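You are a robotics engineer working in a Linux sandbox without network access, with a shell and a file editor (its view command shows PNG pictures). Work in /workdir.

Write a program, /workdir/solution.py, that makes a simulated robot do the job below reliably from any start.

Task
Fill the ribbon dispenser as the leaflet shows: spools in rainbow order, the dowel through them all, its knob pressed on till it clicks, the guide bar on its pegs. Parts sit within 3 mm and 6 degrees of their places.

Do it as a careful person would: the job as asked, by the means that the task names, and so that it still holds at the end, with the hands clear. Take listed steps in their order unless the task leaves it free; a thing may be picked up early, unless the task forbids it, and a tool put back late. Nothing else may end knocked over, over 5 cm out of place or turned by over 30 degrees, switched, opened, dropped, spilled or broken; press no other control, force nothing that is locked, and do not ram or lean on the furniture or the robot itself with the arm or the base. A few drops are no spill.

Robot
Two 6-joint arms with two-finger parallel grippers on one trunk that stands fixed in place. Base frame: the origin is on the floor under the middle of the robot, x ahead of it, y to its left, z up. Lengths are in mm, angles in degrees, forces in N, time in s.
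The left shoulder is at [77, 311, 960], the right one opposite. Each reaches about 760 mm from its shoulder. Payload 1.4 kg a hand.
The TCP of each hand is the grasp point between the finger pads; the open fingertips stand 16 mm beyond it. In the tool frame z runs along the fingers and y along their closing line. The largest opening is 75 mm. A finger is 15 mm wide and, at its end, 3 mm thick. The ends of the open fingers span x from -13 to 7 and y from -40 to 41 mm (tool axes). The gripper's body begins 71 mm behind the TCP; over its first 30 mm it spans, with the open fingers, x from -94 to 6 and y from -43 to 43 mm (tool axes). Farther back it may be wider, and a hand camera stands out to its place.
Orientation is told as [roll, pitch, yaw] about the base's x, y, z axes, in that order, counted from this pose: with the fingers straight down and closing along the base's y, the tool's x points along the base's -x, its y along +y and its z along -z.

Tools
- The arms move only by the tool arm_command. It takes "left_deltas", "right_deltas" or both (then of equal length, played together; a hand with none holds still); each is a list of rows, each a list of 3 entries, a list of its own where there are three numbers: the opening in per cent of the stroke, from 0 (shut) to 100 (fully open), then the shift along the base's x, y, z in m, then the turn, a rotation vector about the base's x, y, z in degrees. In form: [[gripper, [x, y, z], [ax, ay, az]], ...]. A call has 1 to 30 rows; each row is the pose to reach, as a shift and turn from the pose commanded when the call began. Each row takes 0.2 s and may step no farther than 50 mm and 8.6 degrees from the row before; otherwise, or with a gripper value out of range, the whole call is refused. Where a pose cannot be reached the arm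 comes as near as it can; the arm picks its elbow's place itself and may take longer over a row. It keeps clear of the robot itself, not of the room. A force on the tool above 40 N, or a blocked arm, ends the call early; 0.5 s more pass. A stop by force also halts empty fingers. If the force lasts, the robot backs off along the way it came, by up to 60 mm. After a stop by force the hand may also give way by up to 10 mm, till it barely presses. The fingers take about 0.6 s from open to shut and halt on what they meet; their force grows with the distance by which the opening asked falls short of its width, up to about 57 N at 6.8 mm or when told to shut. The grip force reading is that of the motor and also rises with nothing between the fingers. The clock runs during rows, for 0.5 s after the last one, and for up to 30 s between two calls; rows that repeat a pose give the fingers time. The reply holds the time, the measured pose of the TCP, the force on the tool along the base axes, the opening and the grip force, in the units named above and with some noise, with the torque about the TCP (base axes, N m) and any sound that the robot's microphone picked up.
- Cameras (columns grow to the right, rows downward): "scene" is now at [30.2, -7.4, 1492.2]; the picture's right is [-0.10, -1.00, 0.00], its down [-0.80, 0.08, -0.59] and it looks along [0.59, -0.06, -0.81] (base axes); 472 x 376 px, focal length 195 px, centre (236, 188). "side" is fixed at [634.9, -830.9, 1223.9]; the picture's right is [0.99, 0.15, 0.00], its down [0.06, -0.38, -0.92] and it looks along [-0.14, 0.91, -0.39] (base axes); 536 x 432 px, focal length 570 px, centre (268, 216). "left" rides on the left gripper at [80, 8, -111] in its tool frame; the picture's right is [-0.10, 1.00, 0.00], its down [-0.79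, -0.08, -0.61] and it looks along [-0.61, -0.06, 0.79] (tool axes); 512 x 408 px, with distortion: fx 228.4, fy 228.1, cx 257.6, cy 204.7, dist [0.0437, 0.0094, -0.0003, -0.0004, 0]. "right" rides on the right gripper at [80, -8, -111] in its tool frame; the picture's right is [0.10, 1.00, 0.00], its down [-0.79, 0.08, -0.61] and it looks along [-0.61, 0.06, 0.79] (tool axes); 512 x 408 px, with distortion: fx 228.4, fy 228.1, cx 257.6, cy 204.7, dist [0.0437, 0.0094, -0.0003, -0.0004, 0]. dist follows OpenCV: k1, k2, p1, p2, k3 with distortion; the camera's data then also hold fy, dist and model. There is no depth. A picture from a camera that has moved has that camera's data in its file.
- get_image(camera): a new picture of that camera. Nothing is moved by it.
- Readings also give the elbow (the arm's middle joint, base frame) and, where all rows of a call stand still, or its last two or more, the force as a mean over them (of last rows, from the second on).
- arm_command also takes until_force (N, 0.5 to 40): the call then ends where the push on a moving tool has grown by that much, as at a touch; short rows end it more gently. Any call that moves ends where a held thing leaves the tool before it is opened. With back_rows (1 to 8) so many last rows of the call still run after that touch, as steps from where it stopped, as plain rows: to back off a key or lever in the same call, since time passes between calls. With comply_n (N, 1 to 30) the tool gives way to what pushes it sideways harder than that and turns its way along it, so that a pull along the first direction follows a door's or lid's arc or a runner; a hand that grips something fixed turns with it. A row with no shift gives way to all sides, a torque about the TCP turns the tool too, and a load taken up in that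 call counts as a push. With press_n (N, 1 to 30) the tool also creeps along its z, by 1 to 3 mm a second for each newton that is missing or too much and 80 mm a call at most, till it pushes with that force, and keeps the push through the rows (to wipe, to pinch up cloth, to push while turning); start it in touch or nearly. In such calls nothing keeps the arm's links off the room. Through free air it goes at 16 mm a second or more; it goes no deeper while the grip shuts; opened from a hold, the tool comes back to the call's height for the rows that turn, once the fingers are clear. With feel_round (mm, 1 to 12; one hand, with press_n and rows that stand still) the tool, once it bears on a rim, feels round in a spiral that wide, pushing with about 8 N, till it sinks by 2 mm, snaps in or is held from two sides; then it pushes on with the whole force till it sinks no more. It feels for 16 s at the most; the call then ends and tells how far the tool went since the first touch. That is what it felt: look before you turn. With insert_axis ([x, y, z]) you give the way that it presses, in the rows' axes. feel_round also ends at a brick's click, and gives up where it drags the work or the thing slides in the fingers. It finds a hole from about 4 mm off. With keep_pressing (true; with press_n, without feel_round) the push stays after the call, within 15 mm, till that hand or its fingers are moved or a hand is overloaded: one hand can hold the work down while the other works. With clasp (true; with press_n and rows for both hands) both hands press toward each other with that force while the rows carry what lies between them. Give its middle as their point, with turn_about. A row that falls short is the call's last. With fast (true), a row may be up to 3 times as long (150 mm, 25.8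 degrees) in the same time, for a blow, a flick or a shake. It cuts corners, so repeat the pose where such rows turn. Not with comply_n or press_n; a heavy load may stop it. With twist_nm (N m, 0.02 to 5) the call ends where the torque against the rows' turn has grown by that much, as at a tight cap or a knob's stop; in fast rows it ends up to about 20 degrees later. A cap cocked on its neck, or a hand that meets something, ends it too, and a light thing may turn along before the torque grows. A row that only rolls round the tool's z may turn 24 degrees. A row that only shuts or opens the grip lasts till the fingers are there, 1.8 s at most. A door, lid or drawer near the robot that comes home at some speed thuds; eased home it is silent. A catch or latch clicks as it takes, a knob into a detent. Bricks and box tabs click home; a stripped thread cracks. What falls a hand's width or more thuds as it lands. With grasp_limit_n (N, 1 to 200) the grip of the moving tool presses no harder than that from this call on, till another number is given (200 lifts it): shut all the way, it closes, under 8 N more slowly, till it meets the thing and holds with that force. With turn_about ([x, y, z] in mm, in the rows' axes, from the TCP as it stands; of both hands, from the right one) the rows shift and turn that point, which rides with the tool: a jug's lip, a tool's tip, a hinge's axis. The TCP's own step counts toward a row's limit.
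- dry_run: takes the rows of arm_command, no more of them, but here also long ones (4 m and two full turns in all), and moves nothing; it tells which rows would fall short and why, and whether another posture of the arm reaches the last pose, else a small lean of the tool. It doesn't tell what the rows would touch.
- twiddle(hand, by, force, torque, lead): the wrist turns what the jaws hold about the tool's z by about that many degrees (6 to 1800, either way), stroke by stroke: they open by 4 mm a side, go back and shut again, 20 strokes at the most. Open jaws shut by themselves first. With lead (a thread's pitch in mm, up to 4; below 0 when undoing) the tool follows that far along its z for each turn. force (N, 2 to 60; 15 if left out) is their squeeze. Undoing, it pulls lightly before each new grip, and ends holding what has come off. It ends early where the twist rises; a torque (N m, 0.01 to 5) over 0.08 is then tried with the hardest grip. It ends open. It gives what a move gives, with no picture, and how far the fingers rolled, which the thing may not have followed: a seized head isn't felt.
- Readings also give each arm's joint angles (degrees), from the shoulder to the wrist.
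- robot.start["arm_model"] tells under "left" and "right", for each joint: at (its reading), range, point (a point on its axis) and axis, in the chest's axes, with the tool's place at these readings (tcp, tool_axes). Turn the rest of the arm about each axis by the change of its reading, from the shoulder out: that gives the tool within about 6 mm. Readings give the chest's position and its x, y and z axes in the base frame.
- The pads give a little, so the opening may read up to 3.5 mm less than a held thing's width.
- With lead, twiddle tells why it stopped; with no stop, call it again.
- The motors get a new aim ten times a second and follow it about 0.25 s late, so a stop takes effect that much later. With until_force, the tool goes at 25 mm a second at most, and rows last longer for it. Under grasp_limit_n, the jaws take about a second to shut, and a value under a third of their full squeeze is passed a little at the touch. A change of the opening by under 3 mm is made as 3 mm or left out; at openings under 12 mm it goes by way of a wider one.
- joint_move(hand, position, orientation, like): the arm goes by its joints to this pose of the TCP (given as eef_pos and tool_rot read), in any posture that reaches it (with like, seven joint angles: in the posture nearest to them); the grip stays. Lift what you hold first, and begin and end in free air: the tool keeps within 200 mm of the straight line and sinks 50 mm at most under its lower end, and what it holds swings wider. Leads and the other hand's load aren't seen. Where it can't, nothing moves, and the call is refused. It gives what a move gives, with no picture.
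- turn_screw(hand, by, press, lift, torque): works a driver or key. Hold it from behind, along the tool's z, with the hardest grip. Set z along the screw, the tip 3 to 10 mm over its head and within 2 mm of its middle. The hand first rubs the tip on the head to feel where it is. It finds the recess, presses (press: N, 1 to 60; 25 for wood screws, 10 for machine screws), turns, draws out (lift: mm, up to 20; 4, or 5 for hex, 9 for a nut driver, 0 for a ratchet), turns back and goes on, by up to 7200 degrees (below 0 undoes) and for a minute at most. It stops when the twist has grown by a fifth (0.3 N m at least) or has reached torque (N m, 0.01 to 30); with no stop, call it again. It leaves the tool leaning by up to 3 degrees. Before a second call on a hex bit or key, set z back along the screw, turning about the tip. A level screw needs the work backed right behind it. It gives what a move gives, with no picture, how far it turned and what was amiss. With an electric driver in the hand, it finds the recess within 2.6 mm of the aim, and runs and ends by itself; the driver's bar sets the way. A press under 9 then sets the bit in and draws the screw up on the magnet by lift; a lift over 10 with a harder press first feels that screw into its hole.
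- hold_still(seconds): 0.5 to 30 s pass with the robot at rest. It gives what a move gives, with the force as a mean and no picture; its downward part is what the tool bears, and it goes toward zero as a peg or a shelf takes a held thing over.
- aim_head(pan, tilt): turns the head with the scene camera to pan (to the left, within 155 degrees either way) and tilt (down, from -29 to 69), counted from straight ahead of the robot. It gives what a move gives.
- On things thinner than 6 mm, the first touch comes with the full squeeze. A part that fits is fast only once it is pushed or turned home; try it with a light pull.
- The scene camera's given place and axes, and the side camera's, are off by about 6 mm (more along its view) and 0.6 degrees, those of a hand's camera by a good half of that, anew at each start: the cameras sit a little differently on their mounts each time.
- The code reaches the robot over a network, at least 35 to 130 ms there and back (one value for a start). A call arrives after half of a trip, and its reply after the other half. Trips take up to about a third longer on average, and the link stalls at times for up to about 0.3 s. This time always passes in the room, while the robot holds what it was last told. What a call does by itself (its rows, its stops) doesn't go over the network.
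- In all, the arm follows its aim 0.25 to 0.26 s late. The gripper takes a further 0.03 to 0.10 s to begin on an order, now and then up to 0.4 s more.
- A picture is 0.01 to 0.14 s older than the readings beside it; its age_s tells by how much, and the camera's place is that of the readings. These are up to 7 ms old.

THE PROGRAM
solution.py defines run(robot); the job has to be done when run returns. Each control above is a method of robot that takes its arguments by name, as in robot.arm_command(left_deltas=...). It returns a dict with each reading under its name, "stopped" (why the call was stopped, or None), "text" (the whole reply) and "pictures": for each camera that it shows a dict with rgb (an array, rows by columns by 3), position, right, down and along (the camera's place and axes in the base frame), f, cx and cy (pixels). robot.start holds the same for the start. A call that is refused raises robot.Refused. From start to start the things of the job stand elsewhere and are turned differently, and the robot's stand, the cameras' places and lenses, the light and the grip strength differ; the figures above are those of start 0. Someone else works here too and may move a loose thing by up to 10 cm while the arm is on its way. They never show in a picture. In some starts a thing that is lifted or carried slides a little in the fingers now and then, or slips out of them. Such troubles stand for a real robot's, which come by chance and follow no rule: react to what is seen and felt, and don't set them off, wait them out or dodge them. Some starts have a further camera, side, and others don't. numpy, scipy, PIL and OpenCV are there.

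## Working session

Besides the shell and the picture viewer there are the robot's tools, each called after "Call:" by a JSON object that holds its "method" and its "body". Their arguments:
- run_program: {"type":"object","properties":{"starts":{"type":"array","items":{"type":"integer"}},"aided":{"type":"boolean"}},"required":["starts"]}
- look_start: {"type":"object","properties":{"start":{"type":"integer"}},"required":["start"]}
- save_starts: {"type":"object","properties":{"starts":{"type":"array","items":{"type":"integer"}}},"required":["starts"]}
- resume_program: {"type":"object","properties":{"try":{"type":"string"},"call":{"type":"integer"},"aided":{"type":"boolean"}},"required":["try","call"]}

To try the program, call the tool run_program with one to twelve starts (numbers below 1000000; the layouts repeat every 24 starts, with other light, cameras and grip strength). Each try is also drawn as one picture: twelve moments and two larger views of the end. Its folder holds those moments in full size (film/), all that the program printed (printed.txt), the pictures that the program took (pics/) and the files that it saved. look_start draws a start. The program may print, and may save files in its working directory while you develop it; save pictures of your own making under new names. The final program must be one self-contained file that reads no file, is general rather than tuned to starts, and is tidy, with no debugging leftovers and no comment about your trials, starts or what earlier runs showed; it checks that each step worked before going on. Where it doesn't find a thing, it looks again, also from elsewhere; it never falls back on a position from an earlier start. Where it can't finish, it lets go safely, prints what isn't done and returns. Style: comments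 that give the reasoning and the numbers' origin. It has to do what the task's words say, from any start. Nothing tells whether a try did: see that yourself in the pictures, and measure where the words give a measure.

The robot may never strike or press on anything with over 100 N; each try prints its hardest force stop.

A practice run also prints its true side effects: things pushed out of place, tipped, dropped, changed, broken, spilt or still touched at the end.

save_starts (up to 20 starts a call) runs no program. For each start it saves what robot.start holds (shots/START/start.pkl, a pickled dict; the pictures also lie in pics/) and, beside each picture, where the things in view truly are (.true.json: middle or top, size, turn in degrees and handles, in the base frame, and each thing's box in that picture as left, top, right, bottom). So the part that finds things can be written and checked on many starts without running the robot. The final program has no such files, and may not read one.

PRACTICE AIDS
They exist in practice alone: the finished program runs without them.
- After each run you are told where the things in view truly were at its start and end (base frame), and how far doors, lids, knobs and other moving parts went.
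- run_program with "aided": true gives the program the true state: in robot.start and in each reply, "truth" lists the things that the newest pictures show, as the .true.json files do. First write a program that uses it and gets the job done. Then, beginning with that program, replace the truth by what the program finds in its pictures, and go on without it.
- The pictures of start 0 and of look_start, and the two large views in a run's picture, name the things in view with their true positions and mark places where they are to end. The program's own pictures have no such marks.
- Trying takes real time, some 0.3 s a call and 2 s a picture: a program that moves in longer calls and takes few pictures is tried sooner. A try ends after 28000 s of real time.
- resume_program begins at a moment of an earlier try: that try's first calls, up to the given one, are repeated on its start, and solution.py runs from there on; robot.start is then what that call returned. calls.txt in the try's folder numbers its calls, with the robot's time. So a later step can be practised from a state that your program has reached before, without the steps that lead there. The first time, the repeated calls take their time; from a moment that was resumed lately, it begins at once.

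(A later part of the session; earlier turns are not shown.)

```bash
cd /workdir; sed -n 1,62p runs/014_start8/log.txt | cut -c1-210
```

```text
  0     0s look#0 l  cra 0.80/86, red 0.67/63, blu 0.68/44, bar 0.95/55 (10.7s)
  0     0s look#1 r  cra 0.86/134, bar 0.88/32, gre 0.86/76 (1.6s)
  0     0s search ['cradle']
  0     0s search ['cradle', 'red', 'orange', 'yellow', 'green', 'blue', 'purple', 'bar', 'dowel', 'knob']
  2    12s look#2 l  cra 0.85/291, red 0.85/94 !16, gre 0.68/94, bar 0.98/57, pur 0.80/90, dow 0.75/101 (5.5s)
  4    20s look#3 l  cra 0.73/157, red 0.74/35, gre 0.77/74, blu 0.79/161, pur 0.77/35, bar 0.91/167, ora 0.95/42, yel 0.84/123 (2.9s)
  7    30s look#4 l  ora 0.81/78 (0.5s)
  9    34s look#5 r  cra 0.95/19, red 0.92/66, gre 0.86/70, blu 0.77/47, pur 0.92/65, bar 0.77/44, dow 0.71/87 (0.8s)
 11    38s look#6 r  cra 1.00/33, red 0.91/143, gre 0.92/72, pur 0.95/176, dow 0.86/117 (1.1s)
 14    46s look#7 r   (0.3s)
 16    50s look#8 l   (0.1s)
 19    55s look#9 r  red 0.70/40 (0.2s)
 21    59s look#10 r ('knob',) cra 0.98/50, dow 0.86/135 MISS knob (0.5s)
 24    66s look#11 l ('knob',) cra 0.68/72, dow 0.82/28 MISS knob (0.5s)
 26    70s look#12 l ('knob',)  MISS knob (0.2s)
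 28    75s look#13 l ('knob',) cra 0.72/229, ora 0.91/23, yel 0.79/143, gre 0.62/72, blu 0.76/133, bar 0.68/189, kno 1.00/15 (2.5s)
 28    75s search ['cradle']
 28    75s fetch red
 28    75s search ['red']
 28    75s park left
 30    84s close_on right red 54
 30    84s approach right red
 33    89s look#14 r ('red',) red 0.94/109, gre 0.84/161, pur 0.67/123, dow 0.70/88 (0.5s)
 34    91s slide r err [-0.6 -0.2 -2.1] 0.4° F [-3.   1.   0.2]
 35    91s look#15 r ('red',) red 0.93/123, gre 0.80/173, pur 0.67/165 (0.5s)
 36    93s slide r err [-0.5  0.7 -0.2] 0.2° F [ 0.4 -1.   0.9]
 37    95s set_grip r 0 -> 53.0
 38    97s seat_for red held [-5.4 -0.   6.4] axis [0.87 0.   0.5 ] seat [-70.  11.  37.]
 38    97s approach right cradle
 40   100s look#16 r ('cradle',) cra 0.93/138, red 0.90/78, yel 0.76/163, blu 0.86/81, bar 0.97/116 (0.6s)
 40   100s seat_for red held [-5.8 -0.2  6.5] axis [0.86 0.   0.5 ] seat [-70.  11.  37.]
 41   103s slide r err [-0.3 -0.4 -0.4] 0.2° F [ 0.5  0.5 -0.8]
 42   103s look#17 r ('cradle', 'red') cra 0.81/162, red 1.00/69, yel 0.77/172, bar 0.97/89 (0.4s)
 43   104s slide r err [-1.3 -0.7 -2. ] 0.3° F [-1.8 -0.4 -0.4]
 45   107s PRINT red: the right hand was held up 7 mm short
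 45   107s search ['cradle']
 45   107s seat_for red held [-5.7 -0.3  6.5] axis [0.87 0.   0.5 ] seat [-70.  11.  37.]
 45   107s approach right cradle
 46   110s slide r err [ -3.4  -3.3 -14.2] 2.1° F [ 0.5  0.  -1.4]
 48   111s look#18 r ('cradle',) red 0.93/69, yel 0.79/168, blu 0.86/72, bar 0.94/124 !251 MISS cradle m:cradle1 (1.5s)
 48   111s PRINT red: the cradle was not seen where it was expected
 48   111s search ['cradle']
 50   117s look#19 l ('cradle',) red 0.62/34, ora 0.94/62, yel 0.70/123, gre 0.60/83, blu 0.73/156, pur 0.83/90, bar 0.96/184, dow 0.56/16 MISS cradle m:cradle2 (1.6s)
 52   121s look#20 l ('cradle',) red 1.00/28, yel 0.69/120, gre 0.66/64, pur 0.82/85, bar 0.96/132, dow 0.52/31 MISS cradle m:cradle2 (1.2s)
 54   128s look#21 l ('cradle',) dow 0.70/44 MISS cradle m:cradle2 (0.3s)
 56   133s look#22 l ('cradle',) ora 0.83/150, yel 0.89/102, blu 0.73/124, pur 0.54/52, bar 0.87/106, kno 1.00/15 MISS cradle m:cradle2 (2.0s)
 58   137s look#23 l ('cradle',) ora 0.73/90, yel 0.58/24, bar 0.93/69, kno 1.00/15 MISS cradle m:cradle2 (2.4s)
 60   144s look#24 r ('cradle',) red 0.82/73, gre 0.92/79, pur 0.84/122, dow 0.62/105 MISS cradle m:cradle2 (1.6s)
 62   149s look#25 l ('cradle',) ora 0.76/70, yel 0.76/37, gre 0.80/54, blu 0.63/70 MISS cradle m:cradle2 (0.5s)
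 64   153s look#26 l ('cradle',) yel 0.68/28, dow 0.76/45 MISS cradle m:cradle2 (0.5s)
 66   159s look#27 l ('cradle',) gre 0.71/28, pur 0.79/98 MISS cradle m:cradle2 (1.4s)
 68   166s look#28 l ('cradle',)  MISS cradle m:cradle2 (0.9s)
 71   177s look#29 l ('cradle',) pur 0.90/42, dow 0.82/45 MISS cradle m:cradle2 (0.9s)
 74   184s look#30 l ('cradle',)  MISS cradle m:cradle2 (0.1s)
 76   188s look#31 l ('cradle',) gre 0.80/70, pur 0.86/118 MISS cradle m:cradle2 (1.4s)
 78   194s look#32 l ('cradle',) gre 0.62/157, pur 0.57/97, dow 0.80/50 MISS cradle m:cradle2 (0.8s)
 81   202s look#33 l ('cradle',)  MISS cradle m:cradle2 (0.6s)
 81   202s PRINT red: not found: cradle
 81   202s search ['cradle']
 83   207s look#34 l ('cradle',) yel 0.77/166, gre 0.78/81, pur 0.82/83, bar 0.91/185, dow 0.63/27 MISS cradle m:cradle2 (0.8s)
 85   212s look#35 l ('cradle',) yel 0.70/60, gre 0.67/57, pur 0.83/65, bar 0.66/160 !16, dow 0.81/57, kno 1.00/15 MISS cradle m:cradle2 (2.1s)
 87   217s look#36 l ('cradle',) ora 0.66/58, yel 0.59/99, gre 0.67/46, blu 0.56/64, bar 0.81/75, kno 1.00/15 MISS cradle m:cradle2 (2.1s)
```

View /workdir/runs/014_start8/film.png

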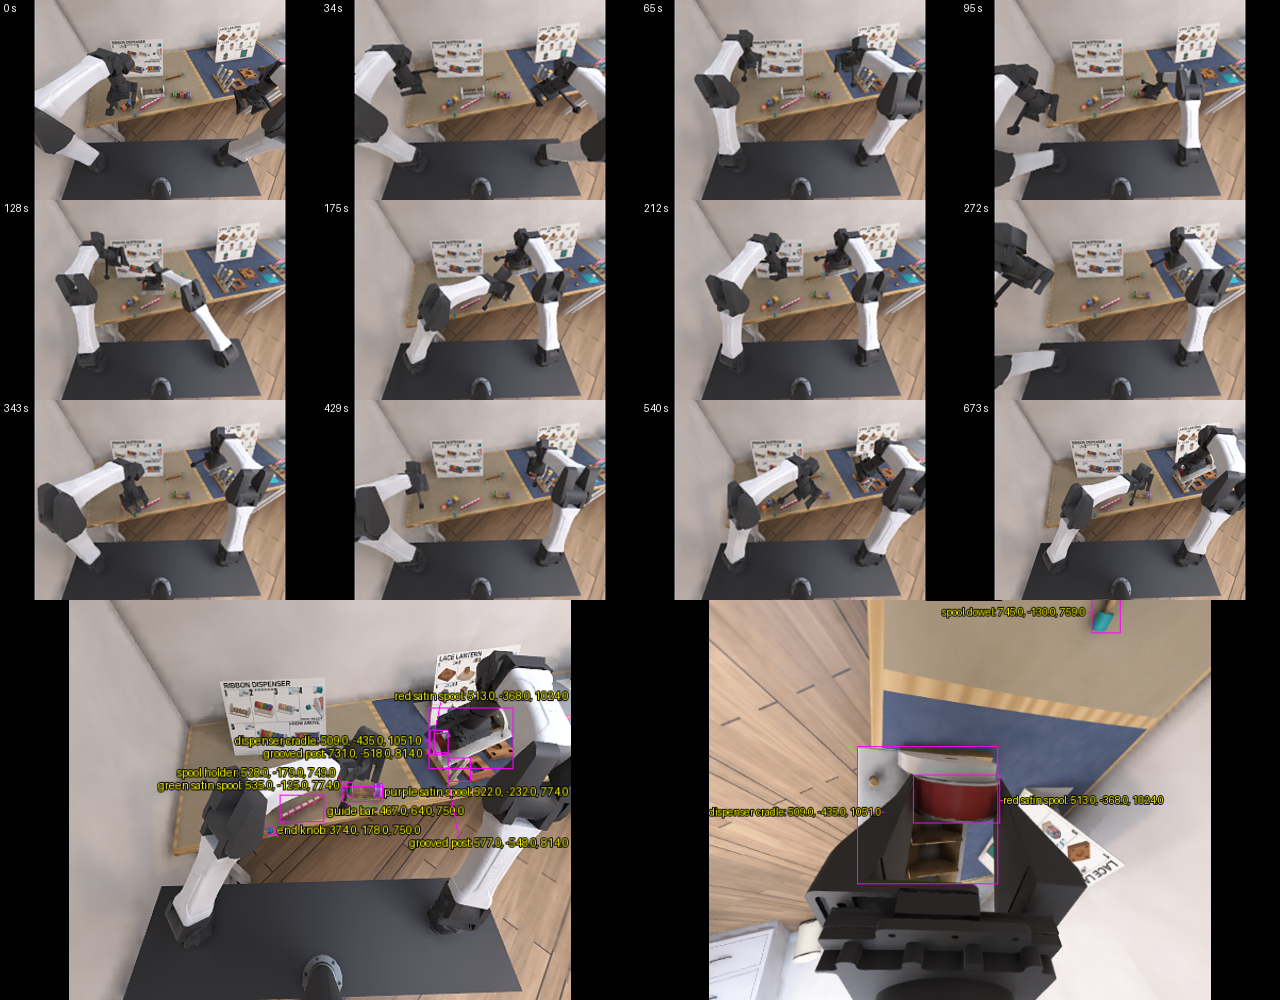

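```bash
cd /workdir; ls; ls s x; wc -l s/*.py; cat runs/014_start2/log.txt | cut -c1-220 | tail -150
```

```text
armfit.py
ba.pkl
ba.py
ba2.pkl
build.py
cams.pkl
core.py
crop.py
dev.py
devmodels.py
ed.py
fake.py
kin0.py
layouts.pkl
mont.py
old
pics
plan.py
res.py
runs
s
shots
solution.py
src
start0
t.py
t2.py
t3.py
tab.py
top.py
v.py
x
s:
a_base.py
b_shapes.py
c_picture.py
d_world.py
e_rig.py
f_room.py
g_grasps.py
h_hands.py
i_job.py

x:
all1.py
all2.py
collect.py
dev.py
dowel.py
log.py
spools.py
   185 s/a_base.py
   242 s/b_shapes.py
   128 s/c_picture.py
   456 s/d_world.py
   119 s/e_rig.py
   162 s/f_room.py
   187 s/g_grasps.py
   333 s/h_hands.py
   401 s/i_job.py
  2213 total
408   716s look#204 l ('dowel',) dow 0.83/77 (0.5s)
408   716s viewpoint r worth 1.52 moves 0 eye [ 165.9  -254.1   211.03]
409   716s look#205 r ('cradle', 'dowel') cra 0.98/144, red 0.84/19, ora 0.77/22, yel 0.61/18, gre 0.96/23, bar 0.74/174, dow 0.92/126 (0.9s)
409   716s watch dowel out 204.8 org [1.6 1.3] tip [0.9 0.8] sd [0.61 0.64 0.64] cradle [347.  367.7] TRUE [203.    3.5  -0.2]
410   716s look#206 l ('dowel',) dow 0.82/77 (0.3s)
410   716s viewpoint r worth 1.51 moves 0 eye [ 165.98 -254.29  210.97]
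411   716s look#207 r ('cradle', 'dowel') cra 0.99/142, red 0.84/19, ora 0.74/23, yel 0.63/19, gre 0.88/24, bar 0.74/174, dow 0.94/124 (0.8s)
411   716s watch dowel out 204.6 org [1.5 1.3] tip [0.8 0.8] sd [0.58 0.61 0.64] cradle [347.1 367.7] TRUE [203.    3.5  -0.2]
412   721s slide l err [ 0.   0.1 -2.2] 0.3° F [ 1.  -0.6 -0.1]
413   724s shake l dq [-0.12  0.3  -0.49  0.29 -0.09 -0.23] [ 0.8  1.  -0.5]
414   727s shake l dq [-0.05  0.1  -0.16  0.21  0.15 -0.08] [-0.2  1.  -0.4]
415   729s slide l err [ 6.5 -2.3  5. ] 1.6° F [ 0.  -0.9  0. ]
415   729s viewpoint r worth 1.40 moves 0 eye [ 169.05 -254.53  212.04]
416   729s look#208 r ('cradle', 'dowel') cra 0.96/141, red 0.89/18, ora 0.85/20, yel 0.63/19, gre 0.88/25, blu 0.88/16, bar 0.73/175, dow 0.92/122 (1.5s)
416   729s watch dowel out 197.6 org [0.4 5.2] tip [ 2.1 -1. ] sd [0.6  0.67 0.59] cradle [346.8 367.9] TRUE [196.5  -0.    1.8]
416   729s PRINT dowel: the tip did not find the hole
416   729s search ['cradle']
416   729s seat_for dowel held [-0.5 -0.2  7.4] axis [-0.86 -0.01  0.51] seat [102.  11.  37.]
417   729s look#209 l ('dowel',) dow 0.84/77 (0.3s)
418   733s slide l err [-0.5 -0.2 -0.9] 0.2° F [-1.8  0.8 -0.2]
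420   734s look#210 l ('dowel',) dow 0.79/76 (0.2s)
420   734s viewpoint r worth 1.45 moves 0 eye [ 152.76 -255.04  197.45]
421   734s look#211 r ('cradle', 'dowel') cra 0.95/151, red 0.89/18, ora 0.77/22, yel 0.63/19, gre 0.92/24, blu 0.88/16, bar 0.74/175, dow 0.72/127 (0.9s)
421   734s watch dowel out 231.0 org [ 2.2 30.4] tip [ 1.6 25.4] sd [0.48 0.63 0.59] cradle [346.9 368. ] TRUE [230.   -0.3  27.8]
422   738s slide l err [-0.9  1.3 -1.7] 0.3° F [ 0.7 -0.4 -0.4]
423   738s look#212 l ('dowel',) dow 0.79/78 (0.3s)
423   738s viewpoint r worth 1.50 moves 0 eye [ 165.85 -254.57  211.71]
424   738s look#213 r ('cradle', 'dowel') cra 0.97/146, red 0.89/18, ora 0.75/20, yel 0.65/20, gre 0.92/25, blu 0.88/16, bar 0.73/175, dow 0.90/121 (0.9s)
424   738s watch dowel out 204.5 org [ 1.3 -1.1] tip [1.4 0.1] sd [0.62 0.62 0.65] cradle [347.1 368. ] TRUE [204.1   0.4  -1.2]
425   741s slide l err [-1.1  1.  -2.1] 0.1° F [ 2.6 -0.4 -0.8]
426   744s shake l dq [-0.08  0.19  0.   -0.05  0.11 -0.16] [-0.2  1.2 -1.7]
427   747s shake l dq [-0.11  0.22 -0.64  0.34  0.06 -0.17] [1.6 1.3 1. ]
428   750s shake l dq [-0.17  0.21 -0.25  0.1  -0.1  -0.29] [ 0.6  1.6 -0.7]
429   752s slide l err [ 6.1 -2.2  3.3] 1.6° F [ 2.3 -0.6 -0.2]
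429   752s viewpoint r worth 1.41 moves 0 eye [ 169.21 -254.72  212.85]
430   752s look#214 r ('cradle', 'dowel') cra 0.94/139, red 0.93/15, ora 0.68/22, yel 0.75/16, gre 0.93/29, blu 0.93/15, bar 0.74/174, dow 0.93/125 (1.7s)
430   752s watch dowel out 197.0 org [0.6 3.6] tip [ 1.5 -2.5] sd [0.67 0.67 0.59] cradle [346.  368.5] TRUE [196.5  -0.   -0.2]
431   755s slide l err [ 1.3  1.2 -0.5] 0.1° F [ 1.  -0.9 -0.3]
432   755s look#215 l ('dowel',) dow 0.79/77 (0.5s)
432   755s viewpoint r worth 1.51 moves 0 eye [ 165.84 -255.31  211.56]
433   755s look#216 r ('cradle', 'dowel') cra 0.97/135, red 0.94/17, ora 0.70/23, yel 0.67/15, gre 0.89/28, blu 0.93/14, bar 0.74/175, dow 0.94/119 (1.4s)
433   755s watch dowel out 207.1 org [ 1.6 -0.6] tip [ 1.6 -0.8] sd [0.61 0.63 0.65] cradle [346.1 368.5] TRUE [205.    0.8  -2.2]
434   755s look#217 l ('dowel',) dow 0.82/77 (0.5s)
434   755s viewpoint r worth 1.50 moves 0 eye [ 165.72 -255.39  211.7 ]
435   755s look#218 r ('cradle', 'dowel') cra 0.98/136, red 0.88/16, ora 0.71/24, yel 0.69/16, gre 0.90/29, blu 0.93/14, bar 0.74/176, dow 0.92/118 (1.5s)
435   755s watch dowel out 207.8 org [ 1.6 -0.8] tip [ 1.5 -1. ] sd [0.59 0.61 0.64] cradle [346.1 368.5] TRUE [205.    0.8  -2.2]
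436   763s slide l err [-0.4 -0.8 -2.3] 0.4° F [ 1.8  0.6 -0.9]
437   766s shake l dq [-0.06  0.33 -0.43  0.46  0.08 -0.17] [-0.3  1.  -1.3]
438   768s slide l err [ 7.6 -2.5  3.8] 1.7° F [ 2.1 -1.6 -0.9]
438   768s viewpoint r worth 1.39 moves 0 eye [ 169.93 -255.54  212.68]
439   768s look#219 r ('cradle', 'dowel') cra 0.96/140, red 0.87/23, ora 0.70/23, yel 0.75/16, gre 0.86/29, blu 1.00/17, bar 0.73/176, dow 0.89/122 (1.5s)
439   768s watch dowel out 198.0 org [0.9 4.3] tip [ 2.3 -1.6] sd [0.63 0.67 0.59] cradle [345.5 369. ] TRUE [196.9   1.3   0.8]
440   771s slide l err [1.9 2.6 0.9] 0.3° F [-1.3 -0.4  0.4]
441   771s look#220 l ('dowel',) dow 0.77/78 (0.5s)
441   771s viewpoint r worth 1.49 moves 0 eye [ 166.34 -256.65  210.96]
442   771s look#221 r ('cradle', 'dowel') cra 0.94/143, red 0.86/22, ora 0.72/25, yel 0.68/19, gre 0.81/32, blu 0.88/16, bar 0.74/171, dow 0.89/123 (1.4s)
442   771s watch dowel out 206.4 org [3.5 1.6] tip [2.7 0.8] sd [0.63 0.63 0.64] cradle [345.5 369. ] TRUE [205.    3.   -0.2]
443   776s slide l err [-0.5  0.6 -2.5] 0.5° F [ 0.8 -0.2  0.6]
444   778s slide l err [ 5.9 -2.7  5.1] 1.5° F [ 3.3 -0.7 -0.7]
444   778s viewpoint r worth 1.39 moves 0 eye [ 170.41 -255.93  211.85]
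445   778s look#222 r ('cradle', 'dowel') cra 0.97/138, red 0.89/19, ora 0.75/20, yel 0.83/18, gre 0.81/27, blu 0.73/15, bar 0.74/172, dow 0.88/121 (1.0s)
445   778s watch dowel out 198.0 org [-1.2  5.2] tip [ 1.3 -0.3] sd [0.62 0.67 0.59] cradle [344. 370.] TRUE [195.1   0.5   1.8]
446   781s slide l err [0.5 1.6 0.3] 0.2° F [-3.7 -0.2  0.1]
447   781s look#223 l ('dowel',) dow 0.82/78 (0.4s)
447   781s viewpoint r worth 1.16 moves 0 eye [ 167.57 -257.42  210.89]
448   781s look#224 r ('cradle', 'dowel') cra 0.99/138, red 0.89/19, ora 0.77/22, yel 0.89/18, gre 0.83/29, blu 0.73/15, bar 0.73/172, dow 0.85/123 (0.9s)
448   781s watch dowel out 205.6 org [2.3 1.2] tip [2.  1.4] sd [0.63 0.63 0.64] cradle [344.1 370. ] TRUE [203.2   2.2   0.8]
449   781s look#225 l ('dowel',) dow 0.82/77 (0.3s)
449   781s viewpoint r worth 1.16 moves 0 eye [ 167.62 -257.64  210.83]
450   781s look#226 r ('cradle', 'dowel') cra 0.98/139, red 0.86/22, ora 0.77/22, yel 0.85/20, gre 0.83/29, blu 0.73/15, bar 0.74/171, dow 0.85/125 (0.9s)
450   781s watch dowel out 205.6 org [2.3 1.2] tip [1.8 1.6] sd [0.6  0.61 0.64] cradle [344.2 370.1] TRUE [203.2   2.2   0.8]
451   786s slide l err [-1.  -0.8 -2.4] 0.6° F [ 1.4 -0.3 -1.9]
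452   788s slide l err [ 6.3 -2.8  3.2] 1.3° F [ 1.6  0.1 -1. ]
452   788s viewpoint r worth 1.04 moves 0 eye [ 171.39 -257.49  212.55]
453   788s look#227 r ('cradle', 'dowel') cra 0.97/138, red 0.88/17, ora 0.80/20, yel 0.65/17, gre 0.96/27, blu 0.88/16, bar 0.74/172, dow 0.91/120 (1.0s)
453   788s watch dowel out 198.0 org [-1.2  3.4] tip [ 1.7 -1.5] sd [0.61 0.67 0.59] cradle [343.3 370.7] TRUE [195.6   1.8  -0.2]
453   788s PRINT dowel: the tip did not find the hole
453   788s search ['cradle']
453   788s seat_for dowel held [-0.8 -0.3  7.8] axis [-0.86 -0.01  0.51] seat [102.  11.  37.]
454   788s look#228 l ('dowel',) dow 0.81/77 (0.3s)
455   792s slide l err [ 0.9 -0.9 -1. ] 0.2° F [-1.7  0.3 -0.1]
457   793s look#229 l ('dowel',) dow 0.75/76 (0.2s)
457   793s viewpoint r worth 1.06 moves 0 eye [ 155.38 -259.07  197.31]
458   793s look#230 r ('cradle', 'dowel') cra 0.98/147, red 0.94/16, ora 0.71/21, yel 0.67/18, gre 0.93/27, blu 0.86/14, bar 0.73/170, dow 0.73/127 (1.5s)
458   793s watch dowel out 231.2 org [ 1.4 31.8] tip [ 1.3 26.9] sd [0.63 0.66 0.61] cradle [343.3 370.8] TRUE [228.3   3.3  27.8]
459   798s slide l err [ 0.4  1.9 -1.4] 0.2° F [ 0.5 -0.9 -1. ]
460   798s look#231 l ('dowel',) dow 0.82/78 (0.4s)
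460   798s viewpoint r worth 1.14 moves 0 eye [ 167.68 -259.54  211.73]
461   798s look#232 r ('cradle', 'dowel') cra 0.97/143, red 0.94/16, ora 0.76/21, yel 0.63/19, gre 0.93/27, blu 0.94/16, bar 0.72/170, dow 0.91/122 (0.9s)
461   798s watch dowel out 205.8 org [ 2.3 -1. ] tip [2.5 0.2] sd [0.61 0.62 0.65] cradle [343.4 370.7] TRUE [203.2   4.4  -1.2]
462   801s slide l err [ 0.2  2.  -0.3] 0.1° F [ 3.2 -0.1 -1.3]
463   804s shake l dq [-0.18  0.14 -0.02 -0.14 -0.07 -0.23] [ 0.4  1.7 -1. ]
464   807s shake l dq [-0.05 -0.12 -0.05  0.24 -0.01 -0.08] [-0.3  0.6  1.1]
465   810s shake l dq [-0.06  0.05 -0.06 -0.03  0.09 -0.14] [ 0.4  0.9 -0.2]
466   812s slide l err [ 7.5 -1.7  3.8] 1.7° F [ 2.1 -0.9  1.2]
466   812s viewpoint r worth 1.02 moves 0 eye [ 171.16 -259.74  212.81]
467   812s look#233 r ('cradle', 'dowel') cra 0.94/133, red 0.87/15, ora 0.67/27, yel 0.59/22, gre 0.93/27, blu 0.95/20, bar 0.73/171, dow 0.89/122 (1.6s)
467   812s watch dowel out 198.0 org [1.6 4.2] tip [ 2.7 -2.3] sd [0.6  0.66 0.58] cradle [342.4 371.4] TRUE [196.1   3.1  -0.2]
468   816s slide l err [-0.2  0.7  0.1] 0.1° F [-0.9 -0.4 -0.2]
469   816s look#234 l ('dowel',) dow 0.81/78 (0.5s)
469   816s viewpoint r worth 1.12 moves 0 eye [ 168.64 -259.5   211.38]
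470   816s look#235 r ('cradle', 'dowel') cra 0.95/131, red 0.86/14, ora 0.68/22, yel 0.55/22, gre 0.89/28, blu 0.95/20, bar 0.72/169, dow 0.85/123 (1.7s)
470   816s watch dowel out 205.4 org [0.7 0.5] tip [1.  0.7] sd [0.61 0.62 0.64] cradle [342.4 371.5] TRUE [203.7   3.5  -0.2]
471   820s slide l err [ 0.  -0.7 -3.5] 0.3° F [ 1.5 -0.4 -0.8]
472   824s shake l dq [-0.08  0.07 -0.17  0.29  0.19 -0.08] [-0.3  1.4 -0.2]
473   825s slide l err [ 5.8 -1.3  3.7] 1.5° F [ 2.6 -1.3 -0.2]
473   825s viewpoint r worth 1.04 moves 0 eye [ 172.29 -260.29  212.66]
474   825s look#236 r ('cradle', 'dowel') cra 0.96/138, red 0.85/20, ora 0.68/22, yel 0.74/19, gre 0.83/30, bar 0.72/170, dow 0.87/118 (1.6s)
474   825s watch dowel out 197.5 org [-0.3  4.1] tip [ 2.2 -1.8] sd [0.68 0.69 0.59] cradle [340.7 372.6] TRUE [195.8   0.5   0.8]
475   829s slide l err [0.4 0.5 0.3] 0.2° F [-1.3 -0.4 -0.1]
476   829s look#237 l ('dowel',) dow 0.78/78 (0.5s)
476   829s viewpoint r worth 1.12 moves 0 eye [ 168.73 -261.28  211.11]
477   829s look#238 r ('cradle', 'dowel') cra 0.96/138, red 0.85/20, ora 0.73/22, yel 0.75/20, gre 0.82/28, bar 0.72/173, dow 0.88/121 (1.5s)
477   829s watch dowel out 206.2 org [0.8 0.6] tip [0.9 1.3] sd [0.62 0.64 0.64] cradle [340.8 372.7] TRUE [203.9  -0.1  -0.2]
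478   829s look#239 l ('dowel',) dow 0.79/78 (0.4s)
478   829s viewpoint r worth 1.12 moves 0 eye [ 168.79 -261.44  210.95]
479   829s look#240 r ('cradle', 'dowel') cra 0.96/137, red 0.86/21, ora 0.74/23, yel 0.74/19, gre 0.83/29, bar 0.72/172, dow 0.89/121 (1.1s)
479   829s watch dowel out 206.6 org [0.8 0.5] tip [0.9 1.2] sd [0.59 0.62 0.63] cradle [340.8 372.7] TRUE [203.9  -0.1  -0.2]
480   836s slide l err [ 0.4  0.5 -2.2] 0.6° F [ 1.2 -0.6 -0.4]
481   838s slide l err [ 7.4 -1.9  4.8] 1.6° F [ 2.3 -0.4  0.4]
481   838s viewpoint r worth 1.05 moves 20 eye [ 114.71 -198.25  193.5 ]
483   840s look#241 r ('cradle', 'dowel') cra 0.96/141, red 0.88/16, ora 0.74/31, yel 0.80/30, gre 0.72/43, blu 0.62/39, pur 0.71/24, bar 0.81/186, dow 0.91/134 (1.3s)
483   840s watch dowel out 197.9 org [0.3 5. ] tip [ 2.1 -0.9] sd [0.51 0.58 0.56] cradle [340.7 373.7] TRUE [195.8   0.5   1.8]
484   843s slide l err [-0.6  0.9  0. ] 0.4° F [-1.5  0.5 -0.2]
485   843s look#242 l ('dowel',) dow 0.76/78 (0.4s)
485   843s viewpoint r worth 1.59 moves 0 eye [ 111.97 -198.58  191.35]
486   843s look#243 r ('cradle', 'dowel') cra 0.97/148, red 0.94/16, ora 0.82/28, yel 0.77/30, gre 0.75/44, blu 0.64/36, pur 0.64/22, bar 0.79/188, dow 0.96/135 (1.4s)
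486   843s watch dowel out 204.5 org [0.7 0.2] tip [ 0.1 -0.6] sd [0.5  0.54 0.63] cradle [341.3 373.8] TRUE [202.6   0.4  -1.2]
487   846s slide l err [-1.6 -1.1 -2.9] 0.3° F [ 2.  -1.3 -0.4]
488   849s shake l dq [-0.04  0.07 -0.2   0.18  0.05 -0.19] [0.3 0.7 0.2]
489   851s slide l err [ 6.7 -0.9  3.5] 1.4° F [ 2.3 -0.5 -0.1]
489   851s viewpoint r worth 1.54 moves 0 eye [ 115.26 -199.7   192.29]
490   851s look#244 r ('cradle', 'dowel') cra 0.97/148, red 0.88/17, ora 0.71/35, yel 0.80/30, gre 0.76/42, blu 0.75/36, pur 0.74/23, bar 0.79/185, dow 0.95/130 (1.0s)
490   851s watch dowel out 197.9 org [0.6 4. ] tip [ 2.5 -1.3] sd [0.49 0.56 0.57] cradle [339.9 374.9] TRUE [195.9   2.8   0.8]
490   851s PRINT dowel: the tip did not find the hole
490   851s PRINT Traceback (most recent call last):
  File "solution.py", line 2274, in run
    experiment(job,robot)
    ~~~~~~~~~~^^^^^^^^^^^
  File "solution.py", line 2304, in experiment
    job.fit('dowel'); print('dowel',np.round(job.off_home('dowel'),1)); checkpoint(job,'dowel')
    ~~~~~~~^^^^^^^^^
  File "solution.py", line 2201, in fit
    self.persist(name, lambda: step(name), lambda: self.in_place(name))
    ~~~~~~~~~~~~^^^^^^^^^^^^^^^^^^^^^^^^^^^^^^^^^^^^^^^^^^^^^^^^^^^^^^^
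  File "solution.py", line 2197, in persist
    raise Failed(f'{what}: given up')
<run_path>.Failed: dowel: given up

490   851s CHECKPOINT end
```

```bash
cd /workdir; cat s/i_job.py
```

```text
# ------------------------------------------------------------------------------------------ job

STEPS = [*RAINBOW, 'dowel', 'knob', 'bar']
# How far the dowel is from home when its tip meets the near end plate, and when the shoulder behind
# the tip meets the near and the far one. The knob meets the tip 12 mm from home, the bar its pegs 9.7.
TIP_MEETS, SHOULDER_MEETS = 196, (184, 10)


class Job(Hands):
    """The leaflet's steps."""

    def __init__(self, robot):
        super().__init__(robot)
        self.clicked = False

    def off_home(self, name):
        """How many mm and degrees a part is from its place in the cradle."""
        place = inv(HOMES[name]) @ self.world.between('cradle', name)
        tilt = angle(place[:3, 0] * (1 if name in ('dowel', 'knob') else np.sign(place[0, 0])), X)
        return norm(place[:3, 3]), max(tilt, angle(place[:3, 2], Z) if name == 'bar' else 0)

    def in_place(self, name):
        """A spool that isn't down in its slot lies on a divider, which is 19 mm higher."""
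        world = self.world
        if name == 'knob':
            return self.clicked
        if name not in world.parts or world.misses[name] or world.carrier(name) in SIDE:
            return False
        return (np.array(self.off_home(name)) < ((6, 9) if name in RAINBOW else (2.5, 4))).all()

    def seating(self, hand):
        """The rating and the best of the load's like poses in the cradle, for the way in which it is held."""
        ratings, seats = self.planner.settings(hand, self.world.load(hand), self.planner.present_grasp(hand), [OTHER[hand]], 2)
        return ratings[0], seats[0]

    def seat_for(self, hand):
        rating, seat = self.seating(hand)
        if rating == -np.inf:
            raise Failed(f'the {self.world.load(hand)} can not be put in as it is held')
        return seat

    def pick(self, name, putters=tuple(SIDE)):
        """Gets a part into a hand that can put it in, by way of the table if need be. Returns the hand."""
        self.empty_hands(name)
        for _ in range(3):
            hand = self.world.carrier(name)
            if hand not in SIDE:
                hand = self.fetch(name, putters)
            if hand in putters and self.seating(hand)[0] > -np.inf:
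                return hand
            self.set_down(hand, putters)
        raise Failed(f'no grasp serves to put the {name} in')

    def carrying(self, hand, place):
        """The tool's pose that brings its load to a pose in the cradle's frame."""
        return self.world.pose('cradle') @ place @ self.world.between(self.world.load(hand), hand)

    def doubt_in_cradle(self, name, point):
        """The covariance of a part's point along the cradle's axes."""
        world, axes = self.world, self.world.between('cradle', name)[:3, :3]
        return axes @ world.doubt(lambda x: inv(world.pose('cradle', x)) @ world.pose(name, x) @ shift(point)) @ axes.T

    def watch(self, eye, name, point, on_part, on_cradle, busy):
        """The idle hand looks at a fit, across the direction in which a point of the part is least sure.
        It stays where it is if that will do, and goes elsewhere if the picture tells nothing."""
        world = self.world
        spreads, axes = np.linalg.eigh(self.doubt_in_cradle(name, point))
        axis, weight = world.pose('cradle')[:3, :3] @ axes[:, -1], np.clip(2 * np.sqrt(spreads[-1]) - 0.8, 0, 1.5)
        groups = [apply(world.pose(name), on_part), apply(world.pose('cradle'), on_cradle)]
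        for staying in (0.45, -0.5, -1):
            def liking(q, rays):
                way = norm(q - world.q[eye])
                return staying * (way < 1 + 20 * (staying < 0)) - way / 800 - weight * (rays @ axis) ** 2

            self.travel(eye, self.viewpoint(eye, groups, 190, liking, busy)[0])
            if 'cradle' in self.study(self.rig.picture(eye), ('cradle', name)):
                return
        self.confirm('cradle', False)

    # The spools.

    def lay_spool(self, name):
        world, hand = self.world, self.pick(name)
        seat = self.seat_for(hand)
        # On the way down it keeps to the middle between the end plate and its neighbours.
        slot = seat[0, 3]
        walls = [-PLATE[0] - 11.1, PLATE[0] + 11.1] + [HOMES[spool][0, 3] for spool in RAINBOW if self.in_place(spool)]
        aside = sum(min([34] + [side * (wall - slot) for wall in walls if side * (wall - slot) > 0]) * side for side in (-1, 1)) / 2

        def goal(x=aside, z=BORE[2] + 64):
            return self.carrying(hand, moved(seat, [x, 0, z - seat[2, 3]]))

        self.approach(hand, 'cradle', goal)
        seat = self.seat_for(hand)
        self.slide(hand, goal(aside, BORE[2] + 25))
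        self.look(hand, 'cradle', name)
        if abs(aside) > 1:
            self.slide(hand, goal(0, BORE[2] + 24))
        self.slide(hand, goal(0, seat[2, 3]), 8)
        world.put(name, 'cradle', moved(world.pose(name), (HOMES[name] - world.between('cradle', name))[2, 3] * Z), spread(2, 4))
        world.nudge('cradle', 1, 0.5)
        self.let_go(hand, world.opening[hand] + 7)
        self.confirm(name, self.look(hand, name))

    # The dowel.

    def dowel_out(self):
        """How far the dowel still has to go."""
        return self.world.between('cradle', 'dowel')[0, 3] - HOMES['dowel'][0, 3]

    def pin_dowel(self):
        """The holes that the dowel has entered leave it only so much play."""
        world, out = self.world, self.dowel_out()
        for x, entered in zip((87, -87), SHOULDER_MEETS):
            def in_hole(state):
                return shift(-BORE) @ inv(world.pose('cradle', state)) @ world.pose('dowel', state) @ shift((x - 102 - out) * X)

            if out < entered + 9:
                world.pin(in_hole, [1000] + [0.5 if out < entered - 2 else 1.2] * 2)

    def watch_dowel(self, hand, seat, to):
        """Looks at the dowel from where the idle hand won't be in the way till it is `to` from home.
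        Returns how far out it is."""
        world, out = self.world, self.dowel_out()
        outside = np.outer([1, 0.8, 0.4], -np.clip(out + 5, 14, 204) * X) + 5 * seat[2, :3]
        busy = [world.readings_for(hand, self.carrying(hand, moved(seat, at * X))) for at in (out, to)]
        self.watch(OTHER[hand], 'dowel', DOWEL_TIP * X * (out > TIP_MEETS - 3), outside, [[87, 11, 68], [30, 11, 65], [-20, 11, 65]], busy)
        self.pin_dowel()
        return self.dowel_out()

    def start_dowel(self, hand):
        """Puts the tip, which is 3.5 mm slimmer than the hole, into the near end plate."""
        world, seat, tip = self.world, self.seat_for(hand), DOWEL_TIP * X

        def goal(out, up=0):
            return self.carrying(hand, moved(seat, [out, 0, up]))

        self.look(hand, 'dowel')
        self.come(hand, goal(230, 30))
        self.look(hand, 'dowel')
        self.watch_dowel(hand, seat, 200)
        for _ in range(4):
            self.slide(hand, goal(TIP_MEETS + 10))
            for _ in range(3):
                self.look(hand, 'dowel')
                self.watch_dowel(hand, seat, 170)
                if np.trace(self.doubt_in_cradle('dowel', tip)[1:, 1:]) < 0.9 ** 2:
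                    break
            self.slide(hand, goal(TIP_MEETS + 5), 4)
            self.trim(hand, goal(TIP_MEETS + 5), apply(world.between(hand, 'dowel'), [tip]), 1.5)
            self.slide(hand, goal(TIP_MEETS - 7), 3, 15)
            world.add_doubt('cradle', spread([3, 1.5, 0], [0, 0, 1.5]))
            if self.watch_dowel(hand, seat, 130) < TIP_MEETS - 3:
                return
        raise Failed('the tip did not find the hole')

    def work_in(self, hand, catch, centring):
        """Works the dowel's square shoulder past the edge that it meets at `catch`. The cradle slides at under 1 N,
        so a plain push would only shove it. A sway that dies away leaves the cradle in line with the dowel;
        then a slow nod under a light push finds the height."""
        before = catch + 2.5 - self.dowel_out()
        legs = [(2, [before, 0, 0, 0, 0, 0])]
        legs += [(2, [before, 0, 0, 0, 0, (-1) ** i * sway]) for i, sway in enumerate(np.arange(2.4, 0.7, -0.2))] * centring
        legs += [(2, [before, 0, 0, 0, 0, 0]), (4, [before - 5, 0, 0, 0, -1.2, 0]), (12, [before - 7, 0, 0, 0, 1.2, 0]),
                 (12, [before - 8.5, 0, 0, 0, -1.2, 0]), (3, [before - 9.5, 0, 0, 0, 0, 0])]
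        self.wiggle(hand, self.world.tool(hand)[:3, 3], course(*legs))

    def push_dowel(self, hand, end):
        """Pushes it in by stages till it is `end` from home. After each stage a look tells whether the
        dowel went in or took the cradle along."""
        world, (near, far) = self.world, SHOULDER_MEETS
        seat = HOMES['dowel'] @ turn(twist_of(world.between('cradle', 'dowel'))[3] * X)
        for to, catch in ((near - 6, near), (125, None), (75, None), (26, None), (far + 5, None), (far - 6, far), (0, None)):
            to = max(to, end)
            for tried in range(6):
                before = self.dowel_out()
                if before < to + (4.5 if to else 1.5):
                    break
                if catch or tried:
                    self.work_in(hand, catch or before, bool(catch))
                else:
                    self.slide(hand, self.carrying(hand, moved(seat, (to or -1) * X)), min(2 + (before - to) / 8, 8), 15)
                world.add_doubt('cradle', spread([2 + (before - to) / 5, 1.5, 0], [0, 0, 1.5]))
                self.watch_dowel(hand, seat, max(to - 60, 0))
            else:
                raise Failed(f'the dowel is stuck {self.dowel_out():.0f} mm short')

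    def leave_dowel(self, hand):
        """Let go, it sinks by its play in the holes."""
        world, out = self.world, self.dowel_out()
        world.put('dowel', 'cradle', world.pose('cradle') @ moved(HOMES['dowel'], [out, 0, -0.7]), spread([1.5, 0.3, 0.3], 0.15 if out < 9 else 1))
        self.let_go(hand, world.opening[hand] + 10)
        self.look(hand, 'dowel')

    def take_head(self, hands, then, push=0):
        """Grips the head of the dowel that lies in the cradle, fit for some motions or a push. Returns the hand."""
        world, grasps, options = self.world, GRASPS['dowel'][0], []
        for hand in hands:
            ratings, poses = self.planner.takings(hand, 'dowel', grasps, [OTHER[hand]] * (not push), then, -push * world.pose('cradle')[:3, 0])
            ratings = ratings - grasps.costs
            options.append((ratings.max(), hand, poses[ratings.argmax()]))
        rating, hand, grasp = max(options, key=lambda option: option[0])
        if rating == -np.inf:
            raise Failed("no grasp for the dowel's head")
        if not push:
            self.park(OTHER[hand])
        self.close_on(hand, 'dowel', grasps.width, grasp)
        self.hold(hand, 'dowel')
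        world.nudge('cradle', 1.5, 1.5)
        self.look(hand, 'cradle')
        self.pin_dowel()
        return hand

    def thread_dowel(self, name):
        """Goes on from wherever the dowel is. Where the fingers that brought it would meet the end plate,
        it is left sticking out, and the next round takes it by its head."""
        world, hand = self.world, self.world.carrier(name)
        if hand == 'cradle':
            self.empty_hands()
            self.locate(name)
            hand = self.take_head(SIDE, [(shift(-self.dowel_out() * world.pose('cradle')[:3, 0]), [])])
        elif hand not in SIDE or not self.engagement(hand) or self.dowel_out() > TIP_MEETS - 3:
            hand = self.pick(name)
            self.start_dowel(hand)
        short = self.planner.shortfall(self.planner.present_grasp(hand))[0]
        self.push_dowel(hand, max(short, 26) if short > 3 else 0)
        self.leave_dowel(hand)

    def swing(self, target):
        """Slides the cradle over the table to a pose, by the dowel's head."""
        world = self.world
        self.empty_hands()
        way = arc(world.pose('cradle'), target, 8)
        if self.planner.bar_in_way(way):
            self.set_down(self.fetch('bar', SIDE), SIDE, way)
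        hand = self.take_head(SIDE, [(T @ inv(way[0]), ['cradle']) for T in way[[3, 7]]])
        held = world.between('cradle', hand)
        try:
            # The joints trail by 7 mm under the drag; the hand then goes back to where the cradle has got to.
            self.go(hand, paced(hand, self.path_through(hand, arc(world.pose('cradle'), target, 20) @ held), 8, 2.5), 30)
            self.rig.relax(hand)
        finally:
            T = world.tool(hand) @ inv(held)
            world.put('cradle', 'table', turn(turn_of(T) * Z, [*T[:2, 3], TABLE_Z]), spread([3, 3, 0.05], [0.02, 0.02, 3]))
            self.room.admit('cradle')
            self.look(hand, 'cradle')
            self.leave_dowel(hand)
        self.confirm('cradle', self.inspect('cradle'))

    # The knob.

    def knob_out(self):
        """How far the knob still has to go on the dowel."""
        return -204 - self.world.between('dowel', 'knob')[0, 3]

    def slip_knob_on(self, hand, goal):
        """Its hole is hardly wider than the tip. Under a light push it is drawn up and down across the tip,
        each time a little further aside, till it drops on."""
        world = self.world
        for aside in (0, 0.8, -0.8, 1.8, -1.8):
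            self.slide(hand, goal(14), 3, 15)
            self.trim(hand, goal(14), np.zeros((1, 3)), 1)
            legs = [(3, 0, -3.5), (3, 6, -3.5), (10, 8, 3.5), (10, 9, -3.5), (3, 9, 0)]
            self.wiggle(hand, world.tool(hand)[:3, 3], course(*[(rows, [x, aside, z, 0, 0, 0]) for rows, x, z in legs]))
            world.add_doubt('cradle', spread([3, 1.5, 0], [0, 0, 1.5]))
            for eye in SIDE:
                self.look(eye, 'cradle')
                self.pin_dowel()
            if self.knob_out() < 10:
                return
        raise Failed('the knob did not find the tip')

    def squeeze(self, hand):
        """Both hands push toward each other, ever harder till the click is heard. Under that load the arms
        bend beyond their readings, so nothing is learnt from pictures meanwhile."""
        world, rig = self.world, self.rig
        rests, axis = dict(world.q), world.pose('cradle')[:3, 0]

        def press(force):
            return rig.press(rests, {hand: force * axis, OTHER[hand]: -force * axis})

        rig.heard = ''
        for force in np.arange(3, 31, 2.5):
            stopped = press(force)
            self.clicked = 'snap' in rig.heard or 'click' in rig.heard
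            if stopped or self.clicked or self.knob_out() > 6:  # on the tip, it slides home to within 2 mm freely
                break
        rests = dict(world.q) if self.knob_out() > 6 else rests
        while force > 0 and not stopped:
            force = max(force - 4, 0)
            stopped = press(force)

    def press_knob(self, name):
        """One hand holds the dowel's head, which would else slide out, and the other presses."""
        world = self.world
        hand, place = self.planner.pressing()
        if not np.allclose(place, world.pose('cradle')):
            self.swing(place)
        if self.dowel_out() > 3.5:
            self.fit('dowel')
        other, seat = OTHER[hand], self.seat_for(self.pick(name, [hand]))

        def goal(out, up=0):
            return self.carrying(hand, moved(seat, [-out, 0, up - 0.7]))

        self.approach(hand, 'cradle', lambda: goal(40, 25))
        self.slide(hand, goal(26))
        self.look(hand, name)
        for _ in range(3):
            self.watch(other, name, 10 * X, [12 * X, 7 * X + 11 * seat[2, :3]], [[-102, 11, 41], [-87, 11, 68], [-30, 11, 65]], [])
            if np.trace(self.doubt_in_cradle(name, 10 * X)) < 0.7 ** 2:
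                break
        self.take_head([other], [], PRESS)
        try:
            self.look(hand, name)
            self.slide(hand, goal(16), 4)
            self.look(hand, name)
            self.slip_knob_on(hand, goal)
            self.squeeze(hand)
            if not self.clicked:
                self.withdraw(hand)
                raise Failed('no click was heard')
            world.put(name, 'cradle', world.pose('cradle') @ HOMES[name], spread(1.5, 2))
            self.let_go(hand, 32)
        finally:
            world.nudge('cradle', 2, 1)
            self.look(other, 'cradle')
            self.leave_dowel(other)
        self.look(hand, name)

    # The bar.

    def set_bar(self, name):
        world, hand = self.world, self.pick(name)
        seat, holes = self.seat_for(hand), np.array([[-70, 0, 0], [70, 0, 0]])

        def goal(up):
            return self.carrying(hand, moved(seat, up * Z))

        def height():
            self.watch(OTHER[hand], name, holes[0], [[x, 0, 10] for x in (-80, -50, 50, 80)], [[x, 11, 68] for x in (-87, 0, 87)],
                       [world.readings_for(hand, goal(0))])
            return (world.between('cradle', name) - HOMES[name])[2, 3]

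        self.approach(hand, 'cradle', lambda: goal(60))
        self.slide(hand, goal(16))
        for _ in range(3):
            self.look(hand, name)
            height()
            if np.trace(self.doubt_in_cradle(name, holes[0])) < 0.6 ** 2:
                break
        for tried in range(5):
            self.slide(hand, goal(13), 3)
            self.trim(hand, goal(13), apply(world.between(hand, name), holes), 0.8)
            self.slide(hand, goal(4), 2, 15)
            if tried:
                rows = np.arange(56)
                phase, radius = rows * 2 * np.pi / 14, np.minimum(rows / 8, 1) * np.linspace(5, 2, 56)
                self.wiggle(hand, world.pose(name)[:3, 3], np.c_[radius * np.cos(phase), radius * np.sin(phase), -np.minimum(rows, 4),
                                                                 0 * rows, 0 * rows, 0.6 * np.sin(2.7 * phase)])
            world.nudge('cradle', 1 + tried, 1)
            self.look(hand, name)
            if height() < 7:
                break
        else:
            raise Failed('the bar did not find its pegs')
        self.slide(hand, goal(-2), 2, 15)
        world.put(name, 'cradle', world.pose(name), spread(1.5, 2))
        self.let_go(hand, 24)
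        self.confirm(name, self.look(hand, name))

    # The whole.

    def persist(self, what, step, done):
        """Repeats a step till it has worked. Each round starts from what is known then."""
        for _ in range(8):
            if done():
                return
            try:
                self.locate('cradle')
                step()
            except Failed as why:
                print(f'{what}: {why}')
        if not done():
            raise Failed(f'{what}: given up')

    def fit(self, name):
        world, step = self.world, {'spool': self.lay_spool, 'dowel': self.thread_dowel, 'knob': self.press_knob, 'bar': self.set_bar}[kind(name)]
        self.persist(name, lambda: step(name), lambda: self.in_place(name))
        if name in RAINBOW:
            world.put(name, 'cradle', world.pose('cradle') @ HOMES[name], spread([0.6, 0.3, 0.3], 1.5))

    def near(self, place):
        """Whether the cradle is well within the 50 mm and 30 degrees that a thing may end from its place."""
        off = twist_of(inv(place) @ self.world.pose('cradle'))
        return norm(off[:3]) < 35 and norm(off[3:]) < 20

    def begin(self):
        for picture in list(self.rig.pictures.values()):
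            self.study(picture)
        self.persist('the parts', lambda: self.search(list(SHAPES)), lambda: all(map(self.world.knows, SHAPES)))
```

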